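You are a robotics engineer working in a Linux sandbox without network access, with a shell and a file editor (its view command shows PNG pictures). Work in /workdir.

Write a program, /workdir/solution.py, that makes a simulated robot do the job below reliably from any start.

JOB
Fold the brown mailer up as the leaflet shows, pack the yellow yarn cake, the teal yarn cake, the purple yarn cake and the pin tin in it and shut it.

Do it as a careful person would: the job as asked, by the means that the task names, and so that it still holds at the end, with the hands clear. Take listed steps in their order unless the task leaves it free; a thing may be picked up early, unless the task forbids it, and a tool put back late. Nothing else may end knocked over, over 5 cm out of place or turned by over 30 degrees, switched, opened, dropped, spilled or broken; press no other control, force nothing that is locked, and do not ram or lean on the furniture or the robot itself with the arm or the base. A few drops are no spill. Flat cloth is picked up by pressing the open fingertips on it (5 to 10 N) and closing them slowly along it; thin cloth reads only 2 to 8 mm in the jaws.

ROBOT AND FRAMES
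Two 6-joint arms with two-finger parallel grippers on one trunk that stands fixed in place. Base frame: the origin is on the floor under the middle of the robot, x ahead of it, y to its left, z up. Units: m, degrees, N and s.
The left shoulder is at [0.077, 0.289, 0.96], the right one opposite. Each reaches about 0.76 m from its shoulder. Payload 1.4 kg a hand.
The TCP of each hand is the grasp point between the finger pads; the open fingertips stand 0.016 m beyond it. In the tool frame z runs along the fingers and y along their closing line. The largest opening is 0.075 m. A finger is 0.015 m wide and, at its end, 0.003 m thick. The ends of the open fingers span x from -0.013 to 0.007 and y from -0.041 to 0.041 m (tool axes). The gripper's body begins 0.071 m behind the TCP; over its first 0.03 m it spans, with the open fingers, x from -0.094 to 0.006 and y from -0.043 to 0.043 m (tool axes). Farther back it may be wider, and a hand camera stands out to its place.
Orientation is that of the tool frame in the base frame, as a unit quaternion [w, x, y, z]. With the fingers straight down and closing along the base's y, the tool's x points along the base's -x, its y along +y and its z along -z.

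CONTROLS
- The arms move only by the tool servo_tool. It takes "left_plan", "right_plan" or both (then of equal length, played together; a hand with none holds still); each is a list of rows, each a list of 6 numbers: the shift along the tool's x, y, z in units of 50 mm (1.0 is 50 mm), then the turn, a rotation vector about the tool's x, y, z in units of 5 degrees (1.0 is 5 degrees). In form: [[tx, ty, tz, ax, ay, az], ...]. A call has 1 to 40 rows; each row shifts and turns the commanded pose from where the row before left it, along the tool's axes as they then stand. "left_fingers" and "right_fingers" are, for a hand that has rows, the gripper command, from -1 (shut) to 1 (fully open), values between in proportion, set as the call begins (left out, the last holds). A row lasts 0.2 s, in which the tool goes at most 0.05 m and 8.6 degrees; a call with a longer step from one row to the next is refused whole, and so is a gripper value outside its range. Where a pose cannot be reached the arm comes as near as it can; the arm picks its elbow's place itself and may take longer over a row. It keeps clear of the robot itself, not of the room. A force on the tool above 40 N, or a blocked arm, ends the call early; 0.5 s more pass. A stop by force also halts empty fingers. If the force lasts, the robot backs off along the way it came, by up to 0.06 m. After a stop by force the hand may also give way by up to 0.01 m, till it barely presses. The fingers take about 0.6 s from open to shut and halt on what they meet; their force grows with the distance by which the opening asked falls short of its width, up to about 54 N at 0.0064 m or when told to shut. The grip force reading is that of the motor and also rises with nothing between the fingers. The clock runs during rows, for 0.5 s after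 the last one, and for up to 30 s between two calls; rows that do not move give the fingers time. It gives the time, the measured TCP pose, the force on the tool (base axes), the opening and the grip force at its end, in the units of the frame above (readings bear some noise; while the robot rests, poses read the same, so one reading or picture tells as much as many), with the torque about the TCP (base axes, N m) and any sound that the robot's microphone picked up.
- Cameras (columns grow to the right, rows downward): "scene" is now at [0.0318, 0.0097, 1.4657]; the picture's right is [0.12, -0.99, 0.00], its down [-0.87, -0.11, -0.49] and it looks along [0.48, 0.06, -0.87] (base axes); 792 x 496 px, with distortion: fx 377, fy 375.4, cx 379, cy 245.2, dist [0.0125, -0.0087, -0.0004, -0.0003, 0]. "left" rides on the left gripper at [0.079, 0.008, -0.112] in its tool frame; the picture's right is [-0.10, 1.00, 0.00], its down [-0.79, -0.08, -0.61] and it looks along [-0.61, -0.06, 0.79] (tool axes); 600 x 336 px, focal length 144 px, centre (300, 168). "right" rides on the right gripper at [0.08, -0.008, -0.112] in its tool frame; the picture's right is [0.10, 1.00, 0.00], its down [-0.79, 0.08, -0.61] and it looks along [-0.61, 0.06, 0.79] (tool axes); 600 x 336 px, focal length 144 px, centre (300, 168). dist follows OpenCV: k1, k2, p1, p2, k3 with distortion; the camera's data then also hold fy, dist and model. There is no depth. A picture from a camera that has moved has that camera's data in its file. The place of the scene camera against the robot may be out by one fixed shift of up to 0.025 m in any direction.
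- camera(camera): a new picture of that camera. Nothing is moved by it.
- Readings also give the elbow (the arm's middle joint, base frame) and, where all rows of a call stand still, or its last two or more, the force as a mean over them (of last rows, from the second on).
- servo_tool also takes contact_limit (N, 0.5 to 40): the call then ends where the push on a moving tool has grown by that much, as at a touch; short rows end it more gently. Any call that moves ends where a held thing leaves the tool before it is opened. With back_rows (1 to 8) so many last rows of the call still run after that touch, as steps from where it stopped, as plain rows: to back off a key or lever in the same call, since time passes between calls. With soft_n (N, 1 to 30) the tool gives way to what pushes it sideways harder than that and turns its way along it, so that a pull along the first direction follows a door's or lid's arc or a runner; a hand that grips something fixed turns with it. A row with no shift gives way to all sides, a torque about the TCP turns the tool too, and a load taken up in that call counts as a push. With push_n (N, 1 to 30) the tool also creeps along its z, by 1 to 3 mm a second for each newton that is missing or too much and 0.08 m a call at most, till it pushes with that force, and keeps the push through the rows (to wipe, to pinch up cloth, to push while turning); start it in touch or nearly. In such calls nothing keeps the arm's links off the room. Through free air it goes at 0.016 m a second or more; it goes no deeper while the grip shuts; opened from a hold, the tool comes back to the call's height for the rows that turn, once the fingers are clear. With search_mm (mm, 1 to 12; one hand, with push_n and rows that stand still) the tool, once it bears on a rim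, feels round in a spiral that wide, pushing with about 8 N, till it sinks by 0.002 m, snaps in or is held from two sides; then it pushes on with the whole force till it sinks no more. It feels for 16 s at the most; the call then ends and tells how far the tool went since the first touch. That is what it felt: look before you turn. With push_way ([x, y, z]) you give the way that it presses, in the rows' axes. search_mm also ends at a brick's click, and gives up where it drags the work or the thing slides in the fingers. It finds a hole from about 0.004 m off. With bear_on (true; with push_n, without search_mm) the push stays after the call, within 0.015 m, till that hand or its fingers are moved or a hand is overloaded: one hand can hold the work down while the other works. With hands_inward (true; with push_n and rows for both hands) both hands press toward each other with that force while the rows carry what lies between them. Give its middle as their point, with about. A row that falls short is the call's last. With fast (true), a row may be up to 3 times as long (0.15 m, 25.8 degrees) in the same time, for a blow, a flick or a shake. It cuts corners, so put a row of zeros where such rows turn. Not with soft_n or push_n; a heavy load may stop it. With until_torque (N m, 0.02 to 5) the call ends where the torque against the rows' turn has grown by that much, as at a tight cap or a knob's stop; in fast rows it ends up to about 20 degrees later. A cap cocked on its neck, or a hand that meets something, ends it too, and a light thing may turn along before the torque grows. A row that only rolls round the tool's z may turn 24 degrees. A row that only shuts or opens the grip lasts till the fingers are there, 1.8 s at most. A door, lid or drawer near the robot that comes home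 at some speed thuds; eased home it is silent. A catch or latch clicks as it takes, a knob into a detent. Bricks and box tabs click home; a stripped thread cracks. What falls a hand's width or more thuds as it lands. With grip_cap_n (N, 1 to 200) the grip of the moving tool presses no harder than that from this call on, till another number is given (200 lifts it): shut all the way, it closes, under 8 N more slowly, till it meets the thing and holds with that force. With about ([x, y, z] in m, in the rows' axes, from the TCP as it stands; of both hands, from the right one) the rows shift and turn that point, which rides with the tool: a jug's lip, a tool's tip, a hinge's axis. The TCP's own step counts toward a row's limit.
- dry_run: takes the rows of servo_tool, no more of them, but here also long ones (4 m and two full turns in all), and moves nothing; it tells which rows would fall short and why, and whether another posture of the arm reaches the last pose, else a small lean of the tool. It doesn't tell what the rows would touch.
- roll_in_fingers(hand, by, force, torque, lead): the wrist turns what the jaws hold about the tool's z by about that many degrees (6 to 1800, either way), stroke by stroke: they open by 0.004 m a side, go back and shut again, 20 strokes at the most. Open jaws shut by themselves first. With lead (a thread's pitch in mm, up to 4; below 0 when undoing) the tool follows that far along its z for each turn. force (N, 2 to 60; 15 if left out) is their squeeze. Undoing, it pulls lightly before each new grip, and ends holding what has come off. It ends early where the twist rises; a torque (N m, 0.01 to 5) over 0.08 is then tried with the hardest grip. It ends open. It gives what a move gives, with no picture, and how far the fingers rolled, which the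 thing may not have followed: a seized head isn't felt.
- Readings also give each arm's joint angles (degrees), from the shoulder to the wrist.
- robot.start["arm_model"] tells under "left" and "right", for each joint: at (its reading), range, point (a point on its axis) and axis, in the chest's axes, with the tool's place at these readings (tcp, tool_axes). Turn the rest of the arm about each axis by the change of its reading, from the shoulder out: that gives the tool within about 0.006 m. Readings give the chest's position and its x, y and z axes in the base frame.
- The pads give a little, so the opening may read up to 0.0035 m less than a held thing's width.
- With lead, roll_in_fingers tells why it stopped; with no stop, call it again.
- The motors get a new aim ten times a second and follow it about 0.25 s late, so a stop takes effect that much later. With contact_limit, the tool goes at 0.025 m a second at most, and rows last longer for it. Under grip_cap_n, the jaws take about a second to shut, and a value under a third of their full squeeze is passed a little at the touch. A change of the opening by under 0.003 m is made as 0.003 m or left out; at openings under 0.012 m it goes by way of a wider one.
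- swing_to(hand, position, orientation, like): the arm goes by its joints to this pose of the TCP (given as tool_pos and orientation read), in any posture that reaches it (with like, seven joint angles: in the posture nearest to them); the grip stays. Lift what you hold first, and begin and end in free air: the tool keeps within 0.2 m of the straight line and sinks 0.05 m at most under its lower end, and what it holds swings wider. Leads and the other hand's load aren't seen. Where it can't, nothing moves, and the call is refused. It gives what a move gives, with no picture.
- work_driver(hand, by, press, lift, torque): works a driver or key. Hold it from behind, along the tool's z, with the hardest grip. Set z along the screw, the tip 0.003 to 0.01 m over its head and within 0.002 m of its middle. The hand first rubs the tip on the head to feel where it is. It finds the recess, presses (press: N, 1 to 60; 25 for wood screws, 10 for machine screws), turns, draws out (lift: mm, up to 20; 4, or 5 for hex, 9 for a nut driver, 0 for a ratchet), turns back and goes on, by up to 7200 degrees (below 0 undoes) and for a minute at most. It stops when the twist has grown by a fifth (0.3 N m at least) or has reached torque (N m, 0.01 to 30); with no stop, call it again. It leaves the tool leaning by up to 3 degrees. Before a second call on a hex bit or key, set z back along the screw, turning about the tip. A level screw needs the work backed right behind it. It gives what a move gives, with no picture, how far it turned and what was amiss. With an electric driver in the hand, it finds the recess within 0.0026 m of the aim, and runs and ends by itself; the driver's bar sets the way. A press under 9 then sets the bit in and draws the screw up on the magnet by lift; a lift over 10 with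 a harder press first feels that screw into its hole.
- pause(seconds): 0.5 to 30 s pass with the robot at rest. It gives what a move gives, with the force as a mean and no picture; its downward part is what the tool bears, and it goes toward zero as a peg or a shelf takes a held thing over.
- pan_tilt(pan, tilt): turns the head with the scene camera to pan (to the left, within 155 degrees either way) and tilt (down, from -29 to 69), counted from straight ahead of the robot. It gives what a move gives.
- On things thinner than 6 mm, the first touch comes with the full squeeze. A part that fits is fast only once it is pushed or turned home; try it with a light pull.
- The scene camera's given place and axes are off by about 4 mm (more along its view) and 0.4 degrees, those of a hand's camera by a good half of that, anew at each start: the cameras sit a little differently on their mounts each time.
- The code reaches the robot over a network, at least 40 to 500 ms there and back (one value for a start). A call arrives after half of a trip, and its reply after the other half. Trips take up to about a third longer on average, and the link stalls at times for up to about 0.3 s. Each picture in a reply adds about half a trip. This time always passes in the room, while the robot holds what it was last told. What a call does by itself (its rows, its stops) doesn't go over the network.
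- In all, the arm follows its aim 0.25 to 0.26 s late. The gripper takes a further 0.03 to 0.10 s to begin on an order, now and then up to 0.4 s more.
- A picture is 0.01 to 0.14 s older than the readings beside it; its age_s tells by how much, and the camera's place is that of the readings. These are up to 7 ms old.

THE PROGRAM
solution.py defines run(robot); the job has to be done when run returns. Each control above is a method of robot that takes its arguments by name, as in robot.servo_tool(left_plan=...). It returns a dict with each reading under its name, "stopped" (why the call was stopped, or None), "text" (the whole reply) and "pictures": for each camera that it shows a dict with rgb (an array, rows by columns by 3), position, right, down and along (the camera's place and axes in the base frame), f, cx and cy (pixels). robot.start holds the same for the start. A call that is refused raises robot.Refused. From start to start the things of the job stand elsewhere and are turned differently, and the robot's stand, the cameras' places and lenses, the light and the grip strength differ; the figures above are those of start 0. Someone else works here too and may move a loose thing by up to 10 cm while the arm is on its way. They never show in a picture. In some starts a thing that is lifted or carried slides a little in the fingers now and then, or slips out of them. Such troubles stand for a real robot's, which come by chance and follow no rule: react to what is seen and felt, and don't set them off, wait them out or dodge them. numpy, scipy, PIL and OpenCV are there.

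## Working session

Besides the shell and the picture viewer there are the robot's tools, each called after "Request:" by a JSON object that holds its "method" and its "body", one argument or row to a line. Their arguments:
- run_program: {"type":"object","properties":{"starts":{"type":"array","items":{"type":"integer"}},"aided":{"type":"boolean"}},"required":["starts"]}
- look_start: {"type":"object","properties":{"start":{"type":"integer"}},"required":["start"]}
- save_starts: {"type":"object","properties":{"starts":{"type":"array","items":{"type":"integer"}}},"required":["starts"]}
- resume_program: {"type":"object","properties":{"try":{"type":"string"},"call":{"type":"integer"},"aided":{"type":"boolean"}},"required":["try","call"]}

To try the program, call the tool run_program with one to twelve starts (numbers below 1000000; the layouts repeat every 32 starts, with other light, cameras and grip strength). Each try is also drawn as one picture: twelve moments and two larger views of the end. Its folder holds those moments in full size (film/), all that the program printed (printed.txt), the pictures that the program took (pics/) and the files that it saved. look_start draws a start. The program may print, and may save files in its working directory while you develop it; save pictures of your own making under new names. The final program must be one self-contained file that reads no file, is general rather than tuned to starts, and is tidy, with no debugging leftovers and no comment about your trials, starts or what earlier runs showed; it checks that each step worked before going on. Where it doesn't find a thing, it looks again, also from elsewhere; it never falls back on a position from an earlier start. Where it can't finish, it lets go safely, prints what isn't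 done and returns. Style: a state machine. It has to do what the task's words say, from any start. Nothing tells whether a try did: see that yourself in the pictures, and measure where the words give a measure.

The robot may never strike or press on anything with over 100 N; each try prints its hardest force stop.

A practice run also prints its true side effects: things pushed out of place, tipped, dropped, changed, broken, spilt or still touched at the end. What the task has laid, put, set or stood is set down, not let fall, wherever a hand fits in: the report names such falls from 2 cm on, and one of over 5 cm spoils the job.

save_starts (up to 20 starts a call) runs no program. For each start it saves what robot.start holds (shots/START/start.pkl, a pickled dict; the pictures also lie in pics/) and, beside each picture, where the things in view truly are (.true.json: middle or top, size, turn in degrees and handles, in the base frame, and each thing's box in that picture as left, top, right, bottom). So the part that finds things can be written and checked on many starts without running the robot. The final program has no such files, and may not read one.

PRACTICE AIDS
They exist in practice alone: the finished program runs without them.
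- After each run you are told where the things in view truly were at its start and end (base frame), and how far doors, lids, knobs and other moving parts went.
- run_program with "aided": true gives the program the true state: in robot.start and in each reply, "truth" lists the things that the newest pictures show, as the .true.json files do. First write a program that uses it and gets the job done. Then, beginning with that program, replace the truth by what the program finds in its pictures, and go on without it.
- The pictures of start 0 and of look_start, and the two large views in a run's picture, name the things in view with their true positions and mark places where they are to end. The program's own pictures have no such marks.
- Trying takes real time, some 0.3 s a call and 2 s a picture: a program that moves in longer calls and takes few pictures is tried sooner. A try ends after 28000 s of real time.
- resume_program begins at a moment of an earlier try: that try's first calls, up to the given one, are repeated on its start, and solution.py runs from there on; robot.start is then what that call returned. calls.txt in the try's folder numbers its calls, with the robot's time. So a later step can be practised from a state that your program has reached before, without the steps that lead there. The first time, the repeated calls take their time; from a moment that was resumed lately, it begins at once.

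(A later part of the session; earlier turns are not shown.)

Request:
{"method": "resume_program", "body": {
  "try": "runs/008_start12",
  "call": 30,
  "aided": true
}}

```text
start 12: the program ran to its end; ended at 83 s after 12 calls; force stops 0; side effects: yarn box is still touched; yarn box right inner is still touched; picture: runs/011_start12/film.png
truly, at the start (base frame, m): brown mailer middle [0.384, -0.015, 0.721], turned -78.0 degrees; yellow yarn cake middle [0.503, -0.303, 0.734], turned 29.0 degrees; brown mailer inside top [0.388, -0.015, 0.723], turned -78.0 degrees; teal yarn cake middle [0.309, -0.266, 0.734], turned -35.0 degrees; purple yarn cake middle [0.41, 0.251, 0.734], turned -152.0 degrees; pin tin middle [0.492, 0.182, 0.73], turned 15.0 degrees; brown mailer right front ear middle [0.33, -0.147, 0.721], turned to -0.0 degrees (shut 90.0, open 0.0); brown mailer right wall top middle [0.415, -0.167, 0.721], turned to 0.0 degrees (shut 90.0, open 0.0); brown mailer right inner wall middle [0.421, -0.196, 0.721], turned to 0.0 degrees (shut 90.0, open 0.0); brown mailer right outer wall middle [0.409, -0.138, 0.721], turned to -0.0 degrees (shut 90.0, open 0.0); brown mailer right back ear middle [0.485, -0.116, 0.721], turned to 0.0 degrees (shut 90.0, open 0.0); brown mailer front wall middle [0.305, -0.031, 0.721], turned to 0.0 degrees (shut 90.0, open 0.0); brown mailer back wall middle [0.463, 0.001, 0.721], turned to -0.0 degrees (shut 90.0, open 0.0); brown mailer right lid wing middle [0.562, -0.087, 0.721], turned to 0.0 degrees (shut 90.0, open 0.0); brown mailer lid middle [0.54, 0.016, 0.721], turned to -0.0 degrees (shut 90.0, open 0.0); brown mailer left front ear middle [0.283, 0.085, 0.721], turned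 to -0.0 degrees (shut 90.0, open 0.0)
truly, at the end (base frame, m): brown mailer middle [0.385, -0.008, 0.721], turned -77.0 degrees; yellow yarn cake middle [0.503, -0.303, 0.734], turned 29.0 degrees; brown mailer inside top [0.389, -0.007, 0.723], turned -77.0 degrees; teal yarn cake middle [0.309, -0.266, 0.734], turned -35.0 degrees; purple yarn cake middle [0.41, 0.251, 0.734], turned -152.0 degrees; pin tin middle [0.492, 0.182, 0.73], turned 15.0 degrees; brown mailer right inner wall middle [0.425, -0.188, 0.722], turned to 0.3 degrees (shut 90.0, open 0.0); brown mailer left outer wall middle [0.358, 0.114, 0.722], turned to 0.0 degrees (shut 90.0, open 0.0); brown mailer right wall top middle [0.418, -0.159, 0.722], turned to 0.1 degrees (shut 90.0, open 0.0); brown mailer left wall top middle [0.351, 0.143, 0.722], turned to -0.0 degrees (shut 90.0, open 0.0); brown mailer left front ear middle [0.282, 0.09, 0.722], turned to 0.0 degrees (shut 90.0, open 0.0); brown mailer right outer wall middle [0.412, -0.13, 0.722], turned to 0.0 degrees (shut 90.0, open 0.0); brown mailer left back ear middle [0.436, 0.125, 0.722], turned to 0.0 degrees (shut 90.0, open 0.0); brown mailer front wall middle [0.306, -0.026, 0.722], turned to 0.0 degrees (shut 90.0, open 0.0); brown mailer back wall middle [0.464, 0.009, 0.722], turned to 0.0 degrees (shut 90.0, open 0.0); brown mailer left inner wall middle [0.345, 0.172, 0.722], turned to -0.0 degrees (shut 90.0, open 0.0)
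truly, parts that move: brown mailer right front ear turns from 90 (shut) to 0 (open) degrees: -0 at the start, -0 to -0 on the way, -0 at the end; brown mailer right wall top turns from 90 (shut) to 0 (open) degrees: 0 at the start, -0.2 to 0.1 on the way, 0.1 at the end; brown mailer right inner wall turns from 90 (shut) to 0 (open) degrees: 0 at the start, 0 to 0.3 on the way, 0.3 at the end; brown mailer right outer wall turns from 90 (shut) to 0 (open) degrees: -0 at the start, -0 to 0.1 on the way, 0 at the end; brown mailer right back ear turns from 90 (shut) to 0 (open) degrees: 0 at the start, 0 to 0 on the way, 0 at the end; brown mailer front wall turns from 90 (shut) to 0 (open) degrees: 0 at the start, 0 to 0 on the way, 0 at the end; brown mailer back wall turns from 90 (shut) to 0 (open) degrees: -0 at the start, -0 to -0 on the way, 0 at the end; brown mailer right lid wing turns from 90 (shut) to 0 (open) degrees: 0 at the start, 0 to 0 on the way, 0 at the end
down [  -4.3 -219.7   -1.6] [ 0. -2.  6.] | in [  -4.2 -211.6   -1.4] [-1. -4.  2.] | up [  -4.3 -190.    33.9] [ 0. -1. -3.] | [37]  box[385. -17.  12.] z1 t0 
out [  -2.9 -217.1   33.9] [ 0.  0. -2.] | [39]  box[385. -17.  12.] z1 t0 
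under [   9.8 -198.3    1.4] [  4. -14.  -2.] | [42]  box[385.  -8.  13.] z1 t0
```

```bash
cd /workdir; ls; ls runs | tail -5; cat src/a_base.py
```

```text
dev
pics
runs
shots
solution.py
src
start0
007_start29
008_start12
009_start12
010_start12
011_start12
"""Fold the brown mailer as its leaflet shows, pack three yarn cakes and the pin tin, shut it.

Lengths are in millimetres and angles in degrees unless a name says otherwise.  The box frame
has its origin on the table under the middle of the mailer's floor, x towards the lid, y to the left.
"""
import cv2
import numpy as np
from scipy.spatial.transform import Rotation

HANDS = ("left", "right")
SIDE = {"left": 1, "right": -1}
RAD = np.pi / 180
DOWN = np.diag([-1.0, 1.0, -1.0])


class Failure(Exception):
    """A step did not work and could not be made good."""


# ---------------------------------------------------------------- geometry

def vec(*values):
    return np.array(values, float)


def unit(v):
    return np.asarray(v, float) / np.linalg.norm(v)


def turn(rotvec):
    """Rotation matrix of a rotation vector in degrees."""
    return cv2.Rodrigues(np.asarray(rotvec, float) * RAD)[0]


def rotvec(matrix):
    return Rotation.from_matrix(matrix).as_rotvec() / RAD


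def rx(angle):
    return turn((angle, 0, 0))


def ry(angle):
    return turn((0, angle, 0))


def rz(angle):
    return turn((0, 0, angle))


def wrap(angle):
    return (angle + 180) % 360 - 180


def blend(a, b, share):
    """The pose that lies this share of the way from pose a to pose b."""
    return a[0] + (b[0] - a[0]) * share, a[1] @ turn(rotvec(a[1].T @ b[1]) * share)


# ---------------------------------------------------------------- arm kinematics

JOINT_POINTS = vec((60, 300, 960), (80, 300, 960), (80, 300, 1224), (325, 300, 1284),
                   (399, 300, 1323.5), (434.3, 300, 1284), (565.3, 300, 1240))
JOINT_ZERO = vec(0, 0, 90, 0, 90, 0)
JOINT_LOW = vec(-148, -88, 2, -88, 2, -118)
JOINT_HIGH = vec(173, 118, 175, 88, 178, 118)
JOINT_AXES = {s: vec((0, 0, -s), (0, 1, 0), (0, 1, 0), (0, 1, 0), (0, 0, s), (-s, 0, 0)) for s in (1, -1)}
LINK_WAYS = np.array([unit(JOINT_POINTS[j + 1] - JOINT_POINTS[j]) for j in (1, 2, 3)])
EXACT_ARM = np.zeros(15)


def chain(hand, joints, errors=EXACT_ARM):
    """Tool place, tool axes, joint places and joint axes.

    errors holds the joints' offsets (6), the mount's shift and turn (6) and the links' stretch (3).
    """
    points = JOINT_POINTS.copy()
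    points[2:5] += np.cumsum(LINK_WAYS * errors[12:15, None], axis=0)
    points[5:] += points[4] - JOINT_POINTS[4]
    points[:, 1] *= SIDE[hand]
    axes = JOINT_AXES[SIDE[hand]]
    angles = joints + errors[:6] - JOINT_ZERO
    frame = turn(errors[9:12])
    shift = points[0] - frame @ points[0] + errors[6:9]
    places, ways = np.empty((6, 3)), np.empty((6, 3))
    for j in range(6):
        places[j], ways[j] = frame @ points[j] + shift, frame @ axes[j]
        frame = frame @ turn(axes[j] * angles[j])
        shift = places[j] - frame @ points[j]
    return frame @ points[6] + shift, frame @ vec((0, 0, 1), (0, 1, 0), (-1, 0, 0)), places, ways


def jacobian(point, places, ways):
    """Shift (mm) and turn (degrees) of a point on the tool for a degree of each joint."""
    return np.vstack([np.cross(ways, point - places).T * RAD, ways.T])


def solve_arm(hand, pose, seed=None, errors=EXACT_ARM):
    """Joint angles for a tool pose, and by how much they miss it."""
    place, axes = pose
    if seed is None:
        bearing = np.arctan2(SIDE[hand] * place[1] - 300, place[0] - 60) / RAD
        seed = vec(-bearing, 45, 90, 45, 90, 0)
    joints, weight = seed.copy(), vec(1, 1, 1, 3, 3, 3)
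    for _ in range(50):
        at, frame, places, ways = chain(hand, joints, errors)
        miss = np.r_[place - at, rotvec(axes @ frame.T)] * weight
        if np.linalg.norm(miss) < 0.01:
            break
        slope = jacobian(at, places, ways) * weight[:, None]
        step = np.linalg.solve(slope.T @ slope + 0.01 * np.eye(6), slope.T @ miss)
        joints = np.clip(joints + step * min(1, 25 / np.abs(step).max()), JOINT_LOW, JOINT_HIGH)
    return joints, np.linalg.norm(miss)


# ---------------------------------------------------------------- the mailer

CARD = 3.0


def build_panels():
    """Each panel of the flat blank: its parent, its crease (point and axis) and its outline."""
    def whole(half):
        return half + [(x, -y) for x, y in half[::-1]]

    table = {
        "floor": (None, (0, 0), (0, 1), whole([(-54, 98.2), (54, 98.2)])),
        "front": ("floor", (-54, 0), (0, 1),
                  whole([(-97.5, 2), (-100, 7.5), (-106.5, 10.5), (-106.5, 95), (-54, 95)])),
        "back": ("floor", (54, 0), (0, -1), whole([(54, 95), (107, 95)])),
        "lid": ("back", (107, 0), (0, -1), whole([(107, 87.2), (211.5, 87.2)])),
        "tuck": ("lid", (211.5, 0), (0, -1), whole([(211.5, 82), (238, 82), (248, 79.3), (255.3, 72), (258, 62)])),
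    }
    ear = [(57, 95), (57, 140), (61, 144), (90, 144), (102.5, 122), (105, 95)]
    tabbed = [(51.5, 158.1), (48.5, 208.5), (38, 208.5), (37, 212), (19, 212), (18, 208.5)]
    wing = [(109, 87.2), (111, 97), (120, 109), (135, 122), (155, 131), (191, 131), (205, 87.2)]
    for hand, s in SIDE.items():
        for name, parent, crease, outline in (
                ("outer", "floor", 98.2, [(-54, 98.2), (-54, 151.3), (54, 151.3), (54, 98.2)]),
                ("rim", hand + " outer", 151.3, [(-51.5, 151.3), (-51.5, 158.1), (51.5, 158.1), (51.5, 151.3)]),
                ("inner", hand + " rim", 158.1, tabbed + [(-x, y) for x, y in tabbed[::-1]]),
                ("front ear", "front", 95, [(-x, y) for x, y in ear]),
                ("back ear", "back", 95, ear),
                ("wing", "lid", 87.2, wing)):
            table[f"{hand} {name}"] = (parent, (0, s * crease), (s, 0), [(x, s * y) for x, y in outline])
    return {name: (parent, vec(*point, CARD / 2), vec(*axis, 0), vec(*outline))
            for name, (parent, point, axis, outline) in table.items()}


PANELS = build_panels()
CREASES = [name for name in PANELS if name != "floor"]


def panel_frames(angles):
    """For each panel, the turn and shift that take it from the flat blank to its folded place."""
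    frames = {"floor": (np.eye(3), np.zeros(3))}
    for name in CREASES:
        parent, point, axis, _ = PANELS[name]
        frame, shift = frames[parent]
        fold = frame @ turn(axis * angles.get(name, 0))
        frames[name] = fold, shift + frame @ point - fold @ point
    return frames


def on_panel(angles, name, x, y, z=CARD / 2):
    """Where a point of the flat blank lies in the box frame when the creases stand at these angles."""
    frame, shift = panel_frames(angles)[name]
    return frame @ vec(x, y, z) + shift
```

```bash
cd /workdir; cat src/b_vision.py
```

```text
# ---------------------------------------------------------------- pictures

class View:
    """A picture with its camera's lens, and the camera's place as the robot reads it."""

    def __init__(self, name, data):
        self.name = name
        self.rgb = np.asarray(data["rgb"], np.float32)
        self.height, self.width = self.rgb.shape[:2]
        self.focal = vec(data["f"], data.get("fy", data["f"]))
        self.centre = vec(data["cx"], data["cy"])
        self.dist = np.array(data.get("dist", np.zeros(5)), float)
        left, _, right = np.linalg.svd(np.array([data["right"], data["down"], data["along"]]).T)
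        self.read_pose = np.array(data["position"]) * 1000, left @ right

    def project(self, points, pose):
        local = (points - pose[0]) @ pose[1]
        depth = np.maximum(local[..., 2], 1.0)
        x, y = local[..., 0] / depth, local[..., 1] / depth
        if self.dist.any():
            k1, k2, p1, p2, k3 = self.dist
            r2 = np.minimum(x * x + y * y, 2.5)
            gain = 1 + r2 * (k1 + r2 * (k2 + r2 * k3))
            x, y = (x * gain + 2 * p1 * x * y + p2 * (r2 + 2 * x * x),
                    y * gain + p1 * (r2 + 2 * y * y) + 2 * p2 * x * y)
        return np.stack([x, y], -1) * self.focal + self.centre

    def inside(self, pixels, margin=4):
        return np.all((pixels > margin) & (pixels < vec(self.width, self.height) - 1 - margin), axis=-1)


def sample(image, pixels):
    """The image's values at these (fractional) pixels."""
    flat = pixels.reshape(-1, 2).astype(np.float32)
    grid = np.concatenate([flat, np.zeros((256 - len(flat) % 256, 2), np.float32)]).reshape(-1, 256, 2)
    values = cv2.remap(image, grid[..., 0], grid[..., 1], cv2.INTER_LINEAR, borderMode=cv2.BORDER_REPLICATE)
    return values.reshape(-1, *image.shape[2:])[:len(flat)].reshape(*pixels.shape[:-1], *image.shape[2:])


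def warmth(rgb):
    return np.log((rgb[..., 0] + 4) / (rgb[..., 2] + 4))


def edge_samples(spacing=5.0):
    """Points along the panels' edges, in pairs (lower and upper face), with panel numbers and directions."""
    panel, points, ways = [], [], []
    for number, (_, _, _, outline) in enumerate(PANELS.values()):
        for a, b in zip(outline, np.roll(outline, -1, 0)):
            length = np.linalg.norm(b - a)
            count = round(length / spacing) if length > 7 else 0
            for i in range(count):
                for z in (0, CARD):
                    panel.append(number)
                    points.append((*(a + (b - a) * (i + 0.5) / count), z))
                    ways.append((*(b - a) / length, 0))
    return np.array(panel), np.array(points), np.array(ways)


EDGE_PANEL, EDGE_POINTS, EDGE_WAYS = edge_samples()


def folded(frames, panel, points):
    turns = np.array([frames[name][0] for name in PANELS])
    shifts = np.array([frames[name][1] for name in PANELS])
    return np.einsum("nij,nj->ni", turns[panel], points) + shifts[panel]


def clip_near(points, pose, near=10.0):
    """The part of a polygon that lies in front of the camera."""
    depth = (points - pose[0]) @ pose[1][:, 2] - near
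    if depth.min() >= 0:
        return points
    kept = []
    for a, b, da, db in zip(points, np.roll(points, -1, 0), depth, np.roll(depth, -1)):
        if da >= 0:
            kept.append(a)
        if (da >= 0) != (db >= 0):
            kept.append(a + (b - a) * da / (da - db))
    return np.array(kept)


def draw_mailer(view, pose, frames, zoom):
    mask = np.zeros((view.height * zoom, view.width * zoom), np.uint8)
    for name, (frame, shift) in frames.items():
        outline = PANELS[name][3]
        low, high = (np.c_[outline, np.full(len(outline), z)] @ frame.T + shift for z in (0, CARD))
        sides = [np.array([low[i - 1], low[i], high[i], high[i - 1]]) for i in range(len(outline))]
        for face in [low, high] + sides:
            face = clip_near(face, pose)
            if len(face):
                pixels = (view.project(face, pose) + 0.5) * zoom - 0.5
                cv2.fillPoly(mask, [np.round(pixels * 8).astype(np.int32)], 1, shift=3)
    return mask


def silhouette(view, pose, frames, zoom=3):
    """Numbers of the edge samples on the mailer's outline in this view, their pixels and outward normals."""
    mask = draw_mailer(view, pose, frames, zoom)
    points = folded(frames, EDGE_PANEL, EDGE_POINTS)
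    pixels = view.project(points, pose)
    along = view.project(folded(frames, EDGE_PANEL, EDGE_POINTS + 0.1 * EDGE_WAYS), pose) - pixels
    normals = along[:, ::-1] * (1, -1) / (np.linalg.norm(along, axis=1)[:, None] + 1e-12)

    def covered(reach):
        return sample(mask, (pixels + reach * normals + 0.5) * zoom - 0.5) > 0

    ahead, behind = (~(covered(0.8 * s) | covered(1.5 * s) | covered(3 * s)) & covered(-2 * s) for s in (1, -1))
    normals[behind] *= -1
    keep = (ahead | behind) & view.inside(pixels) & ((points - pose[0]) @ pose[1][:, 2] > 20)
    both = keep[::2] & keep[1::2]
    upper_out = np.sum((pixels[1::2] - pixels[::2]) * normals[::2], axis=1) > 0
    keep[::2] &= ~(both & upper_out)
    keep[1::2] &= ~(both & ~upper_out)
    return np.nonzero(keep)[0], pixels[keep], normals[keep]


def find_edges(view, pixels, normals, reach):
    """How far along each normal brown card gives way to a paler ground, and where it does so at all."""
    steps = np.arange(-reach - 3, reach + 3.01, 0.5)
    line = pixels[:, None] + steps[None, :, None] * normals[:, None]
    across = (normals[:, ::-1] * (-1, 1))[:, None]
    colour = sum(sample(view.rgb, line + k * across) for k in (-1, 0, 1)) / 3
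    inner = (colour[:, :-12] + colour[:, 1:-11] + colour[:, 2:-10]) / 3
    outer = (colour[:, 12:] + colour[:, 11:-1] + colour[:, 10:-2]) / 3
    steps, blue = steps[6:-6], colour[..., 2]
    likely = (warmth(inner) - warmth(outer) > 0.2) & (outer[..., 2] > 1.15 * inner[..., 2]) & (inner.sum(-1) > 60)
    rise = (blue[:, 7:-5] + blue[:, 8:-4] - blue[:, 5:-7] - blue[:, 4:-8]) / (outer[..., 2] + 1)
    score = np.where(likely, rise, 0) * np.exp(-0.5 * (steps / reach) ** 2)
    best, rows = score.argmax(1), np.arange(len(pixels))
    found = (score[rows, best] > 0.15) & (best > 0) & (best < len(steps) - 1)
    best = np.clip(best, 1, len(steps) - 2)
    a, b, c = rise[rows, best - 1], rise[rows, best], rise[rows, best + 1]
    return steps[best] + 0.5 * np.clip(0.5 * (a - c) / np.minimum(a - 2 * b + c, -1e-6), -1, 1), found


# ---------------------------------------------------------------- what the robot believes

def state_layout():
    """Where each unknown sits in the state vector, and its spread at the outset."""
    arm = [1.4] * 6 + [6] * 3 + [0.7] * 3 + [1.5] * 3
    lens = [2.2] * 3 + [0.3] * 3
    blocks = [("left", arm), ("right", arm), ("left camera", lens), ("right camera", lens),
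              ("scene camera", [13] * 3 + [0.4] * 3), ("box", [100, 100, 30]), ("table", [3]),
              ("creases", [0.01] * len(CREASES)), ("jitter", [0.5] * 3 + [0.1] * 3)]
    where, spread = {}, []
    for name, values in blocks:
        where[name] = np.arange(len(spread), len(spread) + len(values))
        spread += values
    return where, np.array(spread, float)


WHERE, SPREAD = state_layout()


class Belief:
    """A Kalman filter over the arms' and cameras' errors, the mailer's place and its creases' angles."""

    def __init__(self):
        self.state = np.zeros(len(SPREAD))
        self.state[WHERE["table"]] = 720
        self.cover = np.diag(SPREAD ** 2)

    def __getitem__(self, name):
        return self.state[WHERE[name]]

    def reset(self, index, value, spread):
        self.cover[index, :] = self.cover[:, index] = 0
        self.cover[index, index] = np.square(spread)
        self.state[index] = value

    def loosen_box(self, shift, angle):
        self.cover[WHERE["box"], WHERE["box"]] += vec(shift, shift, angle) ** 2

    def expect(self, angles, spread):
        for name, angle in angles.items():
            self.reset(WHERE["creases"][CREASES.index(name)], angle, spread)

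    def angles(self, state=None):
        return dict(zip(CREASES, (self.state if state is None else state)[WHERE["creases"]]))

    def box(self, state=None):
        state = self.state if state is None else state
        x, y, yaw = state[WHERE["box"]]
        return vec(x, y, state[WHERE["table"]][0]), rz(yaw)

    def camera(self, view, state=None):
        """The camera's true pose in the base frame."""
        state = self.state if state is None else state
        lens = state[WHERE[view.name + " camera"]]
        place, axes = view.read_pose
        if view.name in HANDS:
            read_place, read_axes = view.read_tool
            at, frame = chain(view.name, view.joints, state[WHERE[view.name]])[:2]
            place = at + frame @ (read_axes.T @ (place - read_place) + lens[:3])
            axes = frame @ turn(lens[3:]) @ read_axes.T @ axes
        else:
            place, axes = place + lens[:3], turn(lens[3:]) @ axes
        jitter = state[WHERE["jitter"]]
        return place + jitter[:3], turn(jitter[3:]) @ axes

    def camera_on_box(self, view, state=None):
        (place, axes), (origin, frame) = self.camera(view, state), self.box(state)
        return frame.T @ (place - origin), frame.T @ axes

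    def pixels(self, view, index, state):
        points = folded(panel_frames(self.angles(state)), EDGE_PANEL[index], EDGE_POINTS[index])
        return view.project(points, self.camera_on_box(view, state))

    def involved(self, view):
        names = [view.name + " camera", "box", "table", "creases", "jitter"] + [view.name] * (view.name in HANDS)
        return np.concatenate([WHERE[name] for name in names])

    def update(self, view, reaches=(12, 8, 5, 3, 2.5), noise=0.6):
        """Fit the mailer's outline in the view; gives the share of the outline that was found."""
        self.reset(WHERE["jitter"], 0, SPREAD[WHERE["jitter"]] * (1 if view.name in HANDS else 0.1))
        state, certainty = self.state.copy(), np.linalg.inv(self.cover)
        for reach in reaches:
            index, pixels, normals = silhouette(view, self.camera_on_box(view, state), panel_frames(self.angles(state)))
            if len(index) < 10:
                return 0.0
            offsets, found = find_edges(view, pixels, normals, reach)
            if found.sum() < 10:
                return 0.0
            index, targets, normals = index[found], (pixels + offsets[:, None] * normals)[found], normals[found]

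            def misses(trial):
                return np.sum((self.pixels(view, index, trial) - targets) * normals, axis=1)

            miss, slope = misses(state), np.zeros((len(index), len(state)))
            for i in self.involved(view):
                slope[:, i] = (misses(state + 0.01 * np.eye(len(state))[i]) - miss) / 0.01
            for _ in range(4):
                weight = 1 / (1 + (miss / (reach / 4)) ** 2) / max(noise, reach / 4) ** 2
                total = (slope.T * weight) @ slope + certainty
                state = state - np.linalg.solve(total, slope.T @ (weight * miss) + certainty @ (state - self.state))
                miss = misses(state)
        self.state, self.cover = state, np.linalg.inv(total)
        self.last = dict(targets=targets, miss=miss, index=index, of=len(found))
        return np.sum(np.abs(miss) < 1.2) / len(found)
```

```bash
cd /workdir; cat src/c_motion.py; cat dev/dv.py; cat solution.py; cat dev/mont.py
```

```text
# ---------------------------------------------------------------- moving the arms

DEAD_BAND = vec(0.42, 1.5, 0.85, 0.75, 0.9, 0.85)      # how far each joint rests behind its command
BACKLASH = vec(0.2, 0.06, 0.02, 0.07, 0.1, 0.06)       # how far each link rests behind its motor
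STIFFNESS = vec(80, 80, 80, 10, 10, 10) * 1000 * RAD   # N mm for a degree
TIP = vec(0, 0, 16)                                    # the end of the shut fingers in the tool frame


def matrix_of(quaternion):
    return Rotation.from_quat(np.roll(quaternion, -1)).as_matrix()


class Rig:
    """The robot, driven in true coordinates: it makes up for the arms' errors and their joints' friction."""

    def __init__(self, robot):
        self.robot = robot
        self.belief = Belief()
        self.reading = robot.start
        self.command = {hand: self.read_joints(hand) for hand in HANDS}
        self.way = {hand: np.zeros(6) for hand in HANDS}
        self.strain = {hand: np.zeros(6) for hand in HANDS}
        self.goal = {hand: None for hand in HANDS}

    def read_tool(self, hand):
        return np.array(self.reading[hand + "_tool_pos"]) * 1000, matrix_of(self.reading[hand + "_orientation"])

    def read_joints(self, hand):
        """The joint readings, sharpened with the finer reading of the tool's place."""
        joints = np.delete(np.array(self.reading[hand + "_joint angles"], float), 2)
        at, _, places, ways = chain(hand, joints)
        slope = jacobian(at, places, ways)[:3]
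        return joints + slope.T @ np.linalg.solve(slope @ slope.T + 8 * np.eye(3), self.read_tool(hand)[0] - at)

    def joints(self, hand):
        return self.read_joints(hand) - BACKLASH * self.way[hand]

    def tip(self, hand):
        """The true pose of the point midway between the fingers' ends."""
        place, axes = chain(hand, self.joints(hand), self.belief[hand])[:2]
        return place + axes @ TIP, axes

    def width(self, hand):
        return self.reading[hand + "_width"] * 1000

    def force(self, hand):
        return np.array(self.reading[hand + "_ft_force"])

    def solve(self, hand, pose, seed=None):
        return solve_arm(hand, (pose[0] - pose[1] @ TIP, pose[1]), seed, self.belief[hand])

    def view(self, name):
        view = View(name, self.robot.camera(camera=name)["pictures"][name])
        if name in HANDS:
            view.read_tool, view.joints = self.read_tool(name), self.joints(name)
        return view

    def send(self, commands, openings=None):
        """Play rows of commanded joint angles, as many for each hand."""
        count = len(next(iter(commands.values())))
        poses = {hand: [chain(hand, q)[:2] for q in [self.command[hand], *rows]] for hand, rows in commands.items()}
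        plans, reached = {hand: [] for hand in commands}, {hand: [] for hand in commands}
        for i in range(count):
            parts = max(int(np.ceil(max(np.linalg.norm(p[i + 1][0] - p[i][0]) / 45,
                                        np.linalg.norm(rotvec(p[i][1].T @ p[i + 1][1])) / 8, 1))) for p in poses.values())
            for hand, p in poses.items():
                between = [blend(p[i], p[i + 1], k / parts) for k in range(parts + 1)]
                for a, b in zip(between, between[1:]):
                    plans[hand].append(np.r_[a[1].T @ (b[0] - a[0]) / 50, rotvec(a[1].T @ b[1]) / 5].tolist())
        fingers = {hand + "_fingers": float(np.clip(width / 37.5 - 1, -1, 1)) for hand, width in (openings or {}).items()}
        for first in range(0, len(next(iter(plans.values()))), 40):
            rows = {hand + "_plan": plan[first:first + 40] for hand, plan in plans.items()}
            self.reading = self.robot.servo_tool(**rows, **fingers)
            if self.reading["stopped"] or "out of reach" in self.reading["text"]:
                for hand in commands:
                    self.command[hand] = self.read_joints(hand)
                return False
        for hand, rows in commands.items():
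            self.command[hand] = rows[-1]
        return True

    def lead(self, hand, poses, pushes):
        """Commands under which the joints, for all their friction, follow the poses and push as asked."""
        now, way, before, rows = self.joints(hand), self.way[hand], self.strain[hand], []
        for pose, push in zip(poses, pushes):
            joints, miss = self.solve(hand, pose, now)
            if miss > 1:
                raise Failure(f"the {hand} hand cannot reach {np.round(pose[0])}")
            _, _, places, ways = chain(hand, joints)
            strain = jacobian(pose[0], places, ways)[:3].T @ push / RAD / STIFFNESS
            way = np.clip(way + (joints - now + strain - before) / 0.2, -1, 1)
            rows.append(joints + (BACKLASH + DEAD_BAND) * way + strain)
            now, before = joints, strain
        self.way[hand], self.strain[hand] = way, before
        return rows

    def move(self, paths, openings=None, pushes=None, step=12.0, hold=2):
        """Take the fingertips through poses (as many for each hand), at most step mm to a row."""
        paths = {hand: path if isinstance(path, list) else [path] for hand, path in paths.items()}
        paths = {hand: [self.goal[hand] or self.tip(hand)] + path for hand, path in paths.items()}
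        rows = {hand: [] for hand in paths}
        for i in range(len(next(iter(paths.values()))) - 1):
            parts = max(int(np.ceil(max(np.linalg.norm(p[i + 1][0] - p[i][0]) / step,
                                        np.linalg.norm(rotvec(p[i][1].T @ p[i + 1][1])) / min(7, step / 2.5), 1)))
                        for p in paths.values())
            for hand, p in paths.items():
                rows[hand] += [blend(p[i], p[i + 1], (k + 1) / parts) for k in range(parts)]
        commands = {}
        for hand, poses in rows.items():
            push = (pushes or {}).get(hand, np.zeros(3))
            commands[hand] = self.lead(hand, poses, [push] * len(poses))
            commands[hand] += commands[hand][-1:] * hold
            self.goal[hand] = poses[-1]
        return self.send(commands, openings)

    def settle(self, hands, tolerance=1.0, tries=4):
        """Nudge the joints until the fingertips are on their goals."""
        for _ in range(tries):
            commands = {}
            for hand in hands:
                place, axes = self.tip(hand)
                miss = np.r_[self.goal[hand][0] - place, rotvec(self.goal[hand][1] @ axes.T)]
                if np.linalg.norm(miss[:3]) < tolerance:
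                    continue
                slope = jacobian(place, *chain(hand, self.joints(hand))[2:]) * vec(1, 1, 1, .3, .3, .3)[:, None]
                miss[3:] *= 0.3
                step = np.linalg.solve(slope.T @ slope + 0.02 * np.eye(6), slope.T @ miss)
                way = np.clip(self.way[hand] + step / 0.1, -1, 1)
                command = self.command[hand] + step + (DEAD_BAND + BACKLASH) * (way - self.way[hand]) * 0.9
                commands[hand], self.way[hand] = [command] * 2, way
            if not commands:
                return True
            self.send(commands)
        return False
import sys,glob,pickle,time,os
for _f in sorted(glob.glob('/workdir/src/*.py')): exec(compile(open(_f).read(),_f,'exec'))
np.set_printoptions(precision=1,suppress=True,linewidth=200)
TN={'front wall':'front','back wall':'back','lid':'lid','tuck flap':'tuck'}
for a in HANDS: TN.update({a+' outer wall':a+' outer',a+' wall top':a+' rim',a+' inner wall':a+' inner',a+' front ear':a+' front ear',a+' back ear':a+' back ear',a+' lid wing':a+' wing'})
SHORT={n:(n if ' ' not in n else n[0].upper()+''.join(w[0] for w in n.split()[1:])) for n in CREASES}
class Spy:
    """wraps robot; keeps truth"""
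    def __init__(s,robot):
        s.r=robot;s.start=robot.start;s.Refused=robot.Refused;s.T={};s.ang={};s.fresh={};s.n=0;s.note(robot.start)
    def note(s,r):
        tr=r.get('truth') or []
        if isinstance(tr,dict): tr=tr['things']
        if tr: s.fresh={}
        for t in tr:
            n=t['name'].replace('brown mailer ','');s.T[n]=t
            if n in TN: s.ang[TN[n]]=s.fresh[TN[n]]=t['now']
        ex=[l for l in r['text'].split('\n') if l and not l.startswith(('time','left_','right_','chest','head','left joints','right joints','truth','camera','picture'))]
        if (ex or r['stopped']) and not r['pictures']: print(f'   ![{s.n}]',r['stopped'],[e[:160] for e in ex])
    def __getattr__(s,k):
        f=getattr(s.r,k)
        def g(**kw):
            r=f(**kw);s.n+=1;s.note(r);return r
        return g
    def box(s):
        t=s.T['brown mailer'];return vec(t['centre'][0]*1000,t['centre'][1]*1000,wrap(t['yaw']+90))
    def say(s):
        t=s.T['brown mailer']
        return f"box{s.box()} z{t['centre'][2]*1000-720:.0f} t{t['tilt']} "+' '.join(f'{SHORT[n]}:{s.fresh[n]:.0f}' for n in CREASES if n in s.fresh and abs(s.fresh[n])>.5)
def show(rig,h,tag=''):
    o,F=rig.belief.box();p,R=rig.tip(h);g=rig.goal[h]
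    print(f"[{rig.robot.n}] {tag} {h[0]} p{F.T@(p-o)} d{F.T@(p-g[0])} r{np.round(F.T@rotvec(R@g[1].T))} F{np.round(rig.force(h))} w{rig.width(h):.1f} e{rig.command[h]-rig.read_joints(h)}")
def overlay(rig,view,S=2):
    b=rig.belief;pose=b.camera_on_box(view)
    im=cv2.resize(view.rgb,None,fx=S,fy=S,interpolation=cv2.INTER_CUBIC).clip(0,255).astype(np.uint8)
    for n,(Q,o) in panel_frames(b.angles()).items():
        W=clip_near(np.c_[PANELS[n][3],np.full(len(PANELS[n][3]),1.5)]@Q.T+o,pose)
        if len(W): cv2.polylines(im,[np.round(((view.project(W,pose)+.5)*S-.5)*8).astype(np.int32)],True,(0,0,255),1,cv2.LINE_AA,3)
    if hasattr(b,'last'):
        for p in b.last['targets']: cv2.circle(im,tuple(np.round((p+.5)*S-.5).astype(int)),1,(0,255,0),-1)
    return im
def save_rig(rig,name):
    pickle.dump((rig.robot.n,rig.robot.T,rig.robot.ang,{k:v for k,v in rig.__dict__.items() if k not in('robot','belief')},rig.belief.__dict__),open(f'/workdir/dev/st_{name}.pkl','wb'));print('SAVED',name,'call',rig.robot.n)
def load_rig(robot,name,cls=None):
    n,T,ang,d,b=pickle.load(open(f'/workdir/dev/st_{name}.pkl','rb'))
    start=robot.start
    if 'left_tool_pos' not in start: robot.start=d['reading']
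    spy=Spy(robot);spy.n=n;spy.T=T;spy.ang=ang
    rig=(cls or Rig)(spy);rig.__dict__.update(d);rig.belief.__dict__.update(b);return rig
def W(rig,p,R):
    o,F=rig.belief.box();return o+F@np.array(p,float),F@R
PARKS={'left':(vec(260,350,960),DOWN),'right':(vec(260,-350,960),DOWN)}
def calibrate(rig):
    b=rig.belief
    for h in HANDS:
        p,R=PARKS[h];q=np.roll(Rotation.from_matrix(R).as_quat(),1)
        rig.reading=rig.robot.swing_to(hand=h,position=list(p/1000),orientation=list(q));rig.command[h]=solve_arm(h,(p,R),rig.read_joints(h))[0]
    rig.reading=rig.robot.pan_tilt(pan=0,tilt=62)
    v=rig.view('scene');b.reset(WHERE['box'],rig.robot.box(),[1,1,.3]);b.reset(WHERE['table'],720,.1)
    print('scene',b.update(v,(20,12,8,5,3,2.5)),b['scene camera'])
    for h,s in SIDE.items():
        out=[]
        for p,R in [((20,110,110),rz(-30)),((70,40,60),ry(-25)@rz(-70)),((-20,30,50),rx(-30)@rz(-90)),((30,140,50),rx(-30)@rz(0)),((60,20,50),rx(-25)@ry(-20)@rz(20)),((-20,60,60),ry(15)@rz(-20))]:
            M=np.diag([1,s,1.]);rig.move({h:W(rig,M@p,M@R@M@DOWN)},{h:0},step=30,hold=3)
            out.append(round(float(b.update(rig.view(h),(25,16,10,6,4,2.5) if not out else (10,6,4,2.5))),2))
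        print(h,out,b[h],b[h+' camera'])
        rig.move({h:PARKS[h]},step=30)
def peek(rig,tag='',cam='scene'):
    v=rig.view(cam);print(f'[{rig.robot.n}] {tag}',rig.robot.say());return v
exec(open('/workdir/dev/dv.py').read())
def run(robot):
    t=time.time();rig=load_rig(robot,'cal12')
    L=rx(-35)@rz(-45)@DOWN;R=DOWN
    rig.move({'left':W(rig,(0,60,40),L),'right':W(rig,(0,-220,40),R)},step=30)
    rig.move({'left':W(rig,(0,60,3),L)})
    rig.move({'left':W(rig,(0,60,3),L)},pushes={'left':vec(0,0,-8)})
    F=rig.belief.box()[1];h='right'
    def br(tag):
        o,F=rig.belief.box();p,R=rig.tip(h);print(tag,F.T@(p-o),np.round(F.T@rig.force(h)),end=' | ')
    P=lambda y,z:W(rig,vec(0,y,z),R)
    rig.move({h:P(-219,0)},step=8,pushes={h:vec(0,0,-.5)});br('down')
    rig.move({h:P(-211,-1)},pushes={h:F@vec(0,3.5,-.5)},step=3);br('in')
    rig.move({h:[P(-210,10),P(-207,22),P(-201,35)]},step=3,pushes={h:F@vec(0,3,0)});br('up');peek(rig)
    rig.move({h:[P(-215,35)]},step=15);br('out');peek(rig)
    R=rx(35)@DOWN
    rig.move({h:[P(-222,25),P(-220,3)]},step=10)
    rig.move({h:[P(-195,3),P(-180,8),P(-150,14)]},step=8);br('under');peek(rig)
    if rig.robot.ang['right outer']<5: return
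    def arc(a,r=40): return P(-98.2-r*np.cos(a*RAD)-4*np.sin(a*RAD),1.5+r*np.sin(a*RAD)-4*np.cos(a*RAD))
    for a in (45,90,120,145):
        rig.move({h:[arc(x) for x in np.arange(25,a+1,5)]},step=8);br(f'a{a}');peek(rig)
        rig.move({h:[arc(x) for x in np.arange(a,15,-10)]},step=15);peek(rig,'released')
    rig.robot.pause(seconds=20);peek(rig,'20 s')
    print(time.time()-t)
import sys,glob,os
from PIL import Image, ImageDraw
# usage: mont.py run cols scale [crop l,t,r,b] names...
runs=sorted(glob.glob('/workdir/runs/*'),key=lambda p:int(os.path.basename(p).split('_')[0]))
run=runs[int(sys.argv[1])] if sys.argv[1].startswith('-') else glob.glob(f'/workdir/runs/{int(sys.argv[1]):03d}_*')[0]
cols=int(sys.argv[2]);sc=float(sys.argv[3]);names=sys.argv[4:];crop=None
if ',' in names[0]: crop=tuple(map(int,names[0].split(',')));names=names[1:]
fs=[]
for n in names:
    sl=slice(None)
    if ':' in n:
        n,*a=n.split(':'); sl=slice(*[int(x) if x else None for x in a])
    fs+=sorted(glob.glob(f'{run}/pics/*{n}*.png'),key=lambda p:int(os.path.basename(p).split('_')[0]))[sl]
ims=[]
for f in fs:
    im=Image.open(f).convert('RGB')
    if crop and ('scene' in f or not any('scene' in g for g in fs)): im=im.crop(crop)
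    im=im.resize((int(im.width*sc),int(im.height*sc)),Image.LANCZOS); ImageDraw.Draw(im).text((3,3),os.path.basename(f)[:-4],fill=(255,0,0)); ims.append(im)
w=max(i.width for i in ims);h=max(i.height for i in ims)
M=Image.new('RGB',(w*min(cols,len(ims)),h*((len(ims)+cols-1)//cols)))
for i,im in enumerate(ims): M.paste(im,(i%cols*w,i//cols*h))
M.save('/workdir/dev/m.png'); print(run,M.size,len(ims))
```

View /workdir/start0/pics/000_scene.png

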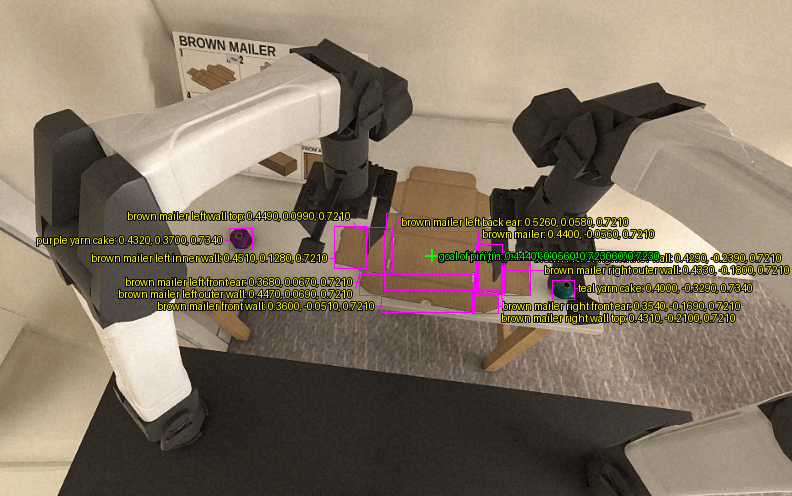

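```bash
cd /workdir; ls dev; ls dev/*.png; ls runs/011_start12 runs/011_start12/film; cat runs/011_start12/printed.txt | head -40; ls shots/0 shots/0/pics; cat shots/0/pics/*scene.true.json | head -c 5000
```

```text
__pycache__
a.png
b.png
cal_0.334.pkl
cal_0.349.pkl
cal_0.406.pkl
calfit.pkl
dv.py
geo.py
k0.py
last.sh
lib.py
m.png
model.py
mont.py
rec1.pkl
rect.py
side.pkl
st_cal12.pkl
st_cal16.pkl
t1.py
t2.py
t3.py
t4.py
t5.py
t6.py
t7.py
dev/a.png
dev/b.png
dev/m.png
runs/011_start12:
calls.txt
film
film.png
pics
printed.txt
solution.py

runs/011_start12/film:
00_54s.png
01_62s.png
02_62s.png
03_68s.png
04_74s.png
05_74s.png
06_74s.png
07_76s.png
08_83s.png
09_83s.png
10_83s.png
11_83s.png
down [  -4.3 -219.7   -1.6] [ 0. -2.  6.] | in [  -4.2 -211.6   -1.4] [-1. -4.  2.] | up [  -4.3 -190.    33.9] [ 0. -1. -3.] | [37]  box[385. -17.  12.] z1 t0 
out [  -2.9 -217.1   33.9] [ 0.  0. -2.] | [39]  box[385. -17.  12.] z1 t0 
under [   9.8 -198.3    1.4] [  4. -14.  -2.] | [42]  box[385.  -8.  13.] z1 t0 
shots/0:
pics
start.pkl

shots/0/pics:
000_left.json
000_left.png
000_left.true.json
000_right.json
000_right.png
000_right.true.json
000_scene.json
000_scene.png
000_scene.true.json
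{"time_s": 0.0, "things": [{"name": "brown mailer", "centre": [0.44, -0.056, 0.721], "size": [0.196, 0.108, 0.003], "yaw": -93.0, "tilt": 0, "foot_top_z": [0.72, 0.723], "box": [384, 231, 478, 290]}, {"name": "yellow yarn cake", "centre": [0.592, -0.327, 0.734], "size": [0.042, 0.042, 0.028], "yaw": -111.0, "tilt": 0, "foot_top_z": [0.72, 0.748]}, {"name": "brown mailer inside", "top": [0.444, -0.056, 0.723], "size": [0.152, 0.081], "yaw": -93.0}, {"name": "teal yarn cake", "centre": [0.4, -0.329, 0.734], "size": [0.042, 0.042, 0.028], "yaw": 134.0, "tilt": 0, "foot_top_z": [0.72, 0.748], "box": [552, 280, 574, 299]}, {"name": "purple yarn cake", "centre": [0.432, 0.37, 0.734], "size": [0.042, 0.042, 0.028], "yaw": -30.0, "tilt": 0, "foot_top_z": [0.72, 0.748], "box": [229, 228, 252, 249]}, {"name": "pin tin", "centre": [0.512, 0.217, 0.73], "size": [0.042, 0.042, 0.02], "yaw": 164.0, "tilt": 0, "foot_top_z": [0.72, 0.74]}, {"name": "brown mailer left front ear", "centre": [0.368, 0.067, 0.721], "handles": [[0.373, 0.085, 0.721]], "moves": "turns", "axis": [1.0, -0.06, 0.0], "pivot": [0.365, 0.044, 0.721], "now": -0.0, "shut_open": [90.0, 0.0], "box": [359, 271, 385, 295]}, {"name": "brown mailer right front ear", "centre": [0.354, -0.169, 0.721], "handles": [[0.357, -0.188, 0.721]], "moves": "turns", "axis": [-1.0, 0.06, 0.0], "pivot": [0.353, -0.146, 0.721], "now": -0.0, "shut_open": [90.0, 0.0], "box": [472, 290, 498, 313]}, {"name": "brown mailer left wall top", "centre": [0.449, 0.099, 0.721], "moves": "turns", "axis": [1.0, -0.06, 0.0], "pivot": [0.449, 0.095, 0.721], "now": 0.0, "shut_open": [90.0, 0.0], "box": [357, 228, 369, 269]}, {"name": "brown mailer left outer wall", "centre": [0.447, 0.069, 0.721], "moves": "turns", "axis": [1.0, -0.06, 0.0], "pivot": [0.446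, 0.042, 0.721], "now": -0.0, "shut_open": [90.0, 0.0], "box": [359, 227, 392, 274]}, {"name": "brown mailer left inner wall", "centre": [0.451, 0.128, 0.721], "handles": [[0.452, 0.146, 0.721]], "moves": "turns", "axis": [1.0, -0.06, 0.0], "pivot": [0.449, 0.102, 0.721], "now": 0.0, "shut_open": [90.0, 0.0], "box": [334, 226, 366, 268]}, {"name": "brown mailer front wall", "centre": [0.36, -0.051, 0.721], "moves": "turns", "axis": [0.06, 1.0, 0.0], "pivot": [0.386, -0.052, 0.721], "now": 0.0, "shut_open": [90.0, 0.0], "box": [381, 274, 474, 312]}, {"name": "brown mailer right outer wall", "centre": [0.433, -0.18, 0.721], "moves": "turns", "axis": [-1.0, 0.06, 0.0], "pivot": [0.434, -0.154, 0.721], "now": -0.0, "shut_open": [90.0, 0.0], "box": [476, 244, 502, 294]}, {"name": "brown mailer right wall top", "centre": [0.431, -0.21, 0.721], "moves": "turns", "axis": [-1.0, 0.06, 0.0], "pivot": [0.431, -0.207, 0.721], "now": 0.0, "shut_open": [90.0, 0.0], "box": [501, 266, 505, 293]}, {"name": "brown mailer right inner wall", "centre": [0.429, -0.239, 0.721], "handles": [[0.428, -0.258, 0.721]], "moves": "turns", "axis": [-1.0, 0.06, 0.0], "pivot": [0.431, -0.213, 0.721], "now": 0.0, "shut_open": [90.0, 0.0], "box": [504, 251, 530, 295]}, {"name": "brown mailer left back ear", "centre": [0.526, 0.058, 0.721], "handles": [[0.523, 0.077, 0.721]], "moves": "turns", "axis": [1.0, -0.06, 0.0], "pivot": [0.527, 0.034, 0.721], "now": 0.0, "shut_open": [90.0, 0.0], "box": [386, 213, 397, 231]}]}
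```

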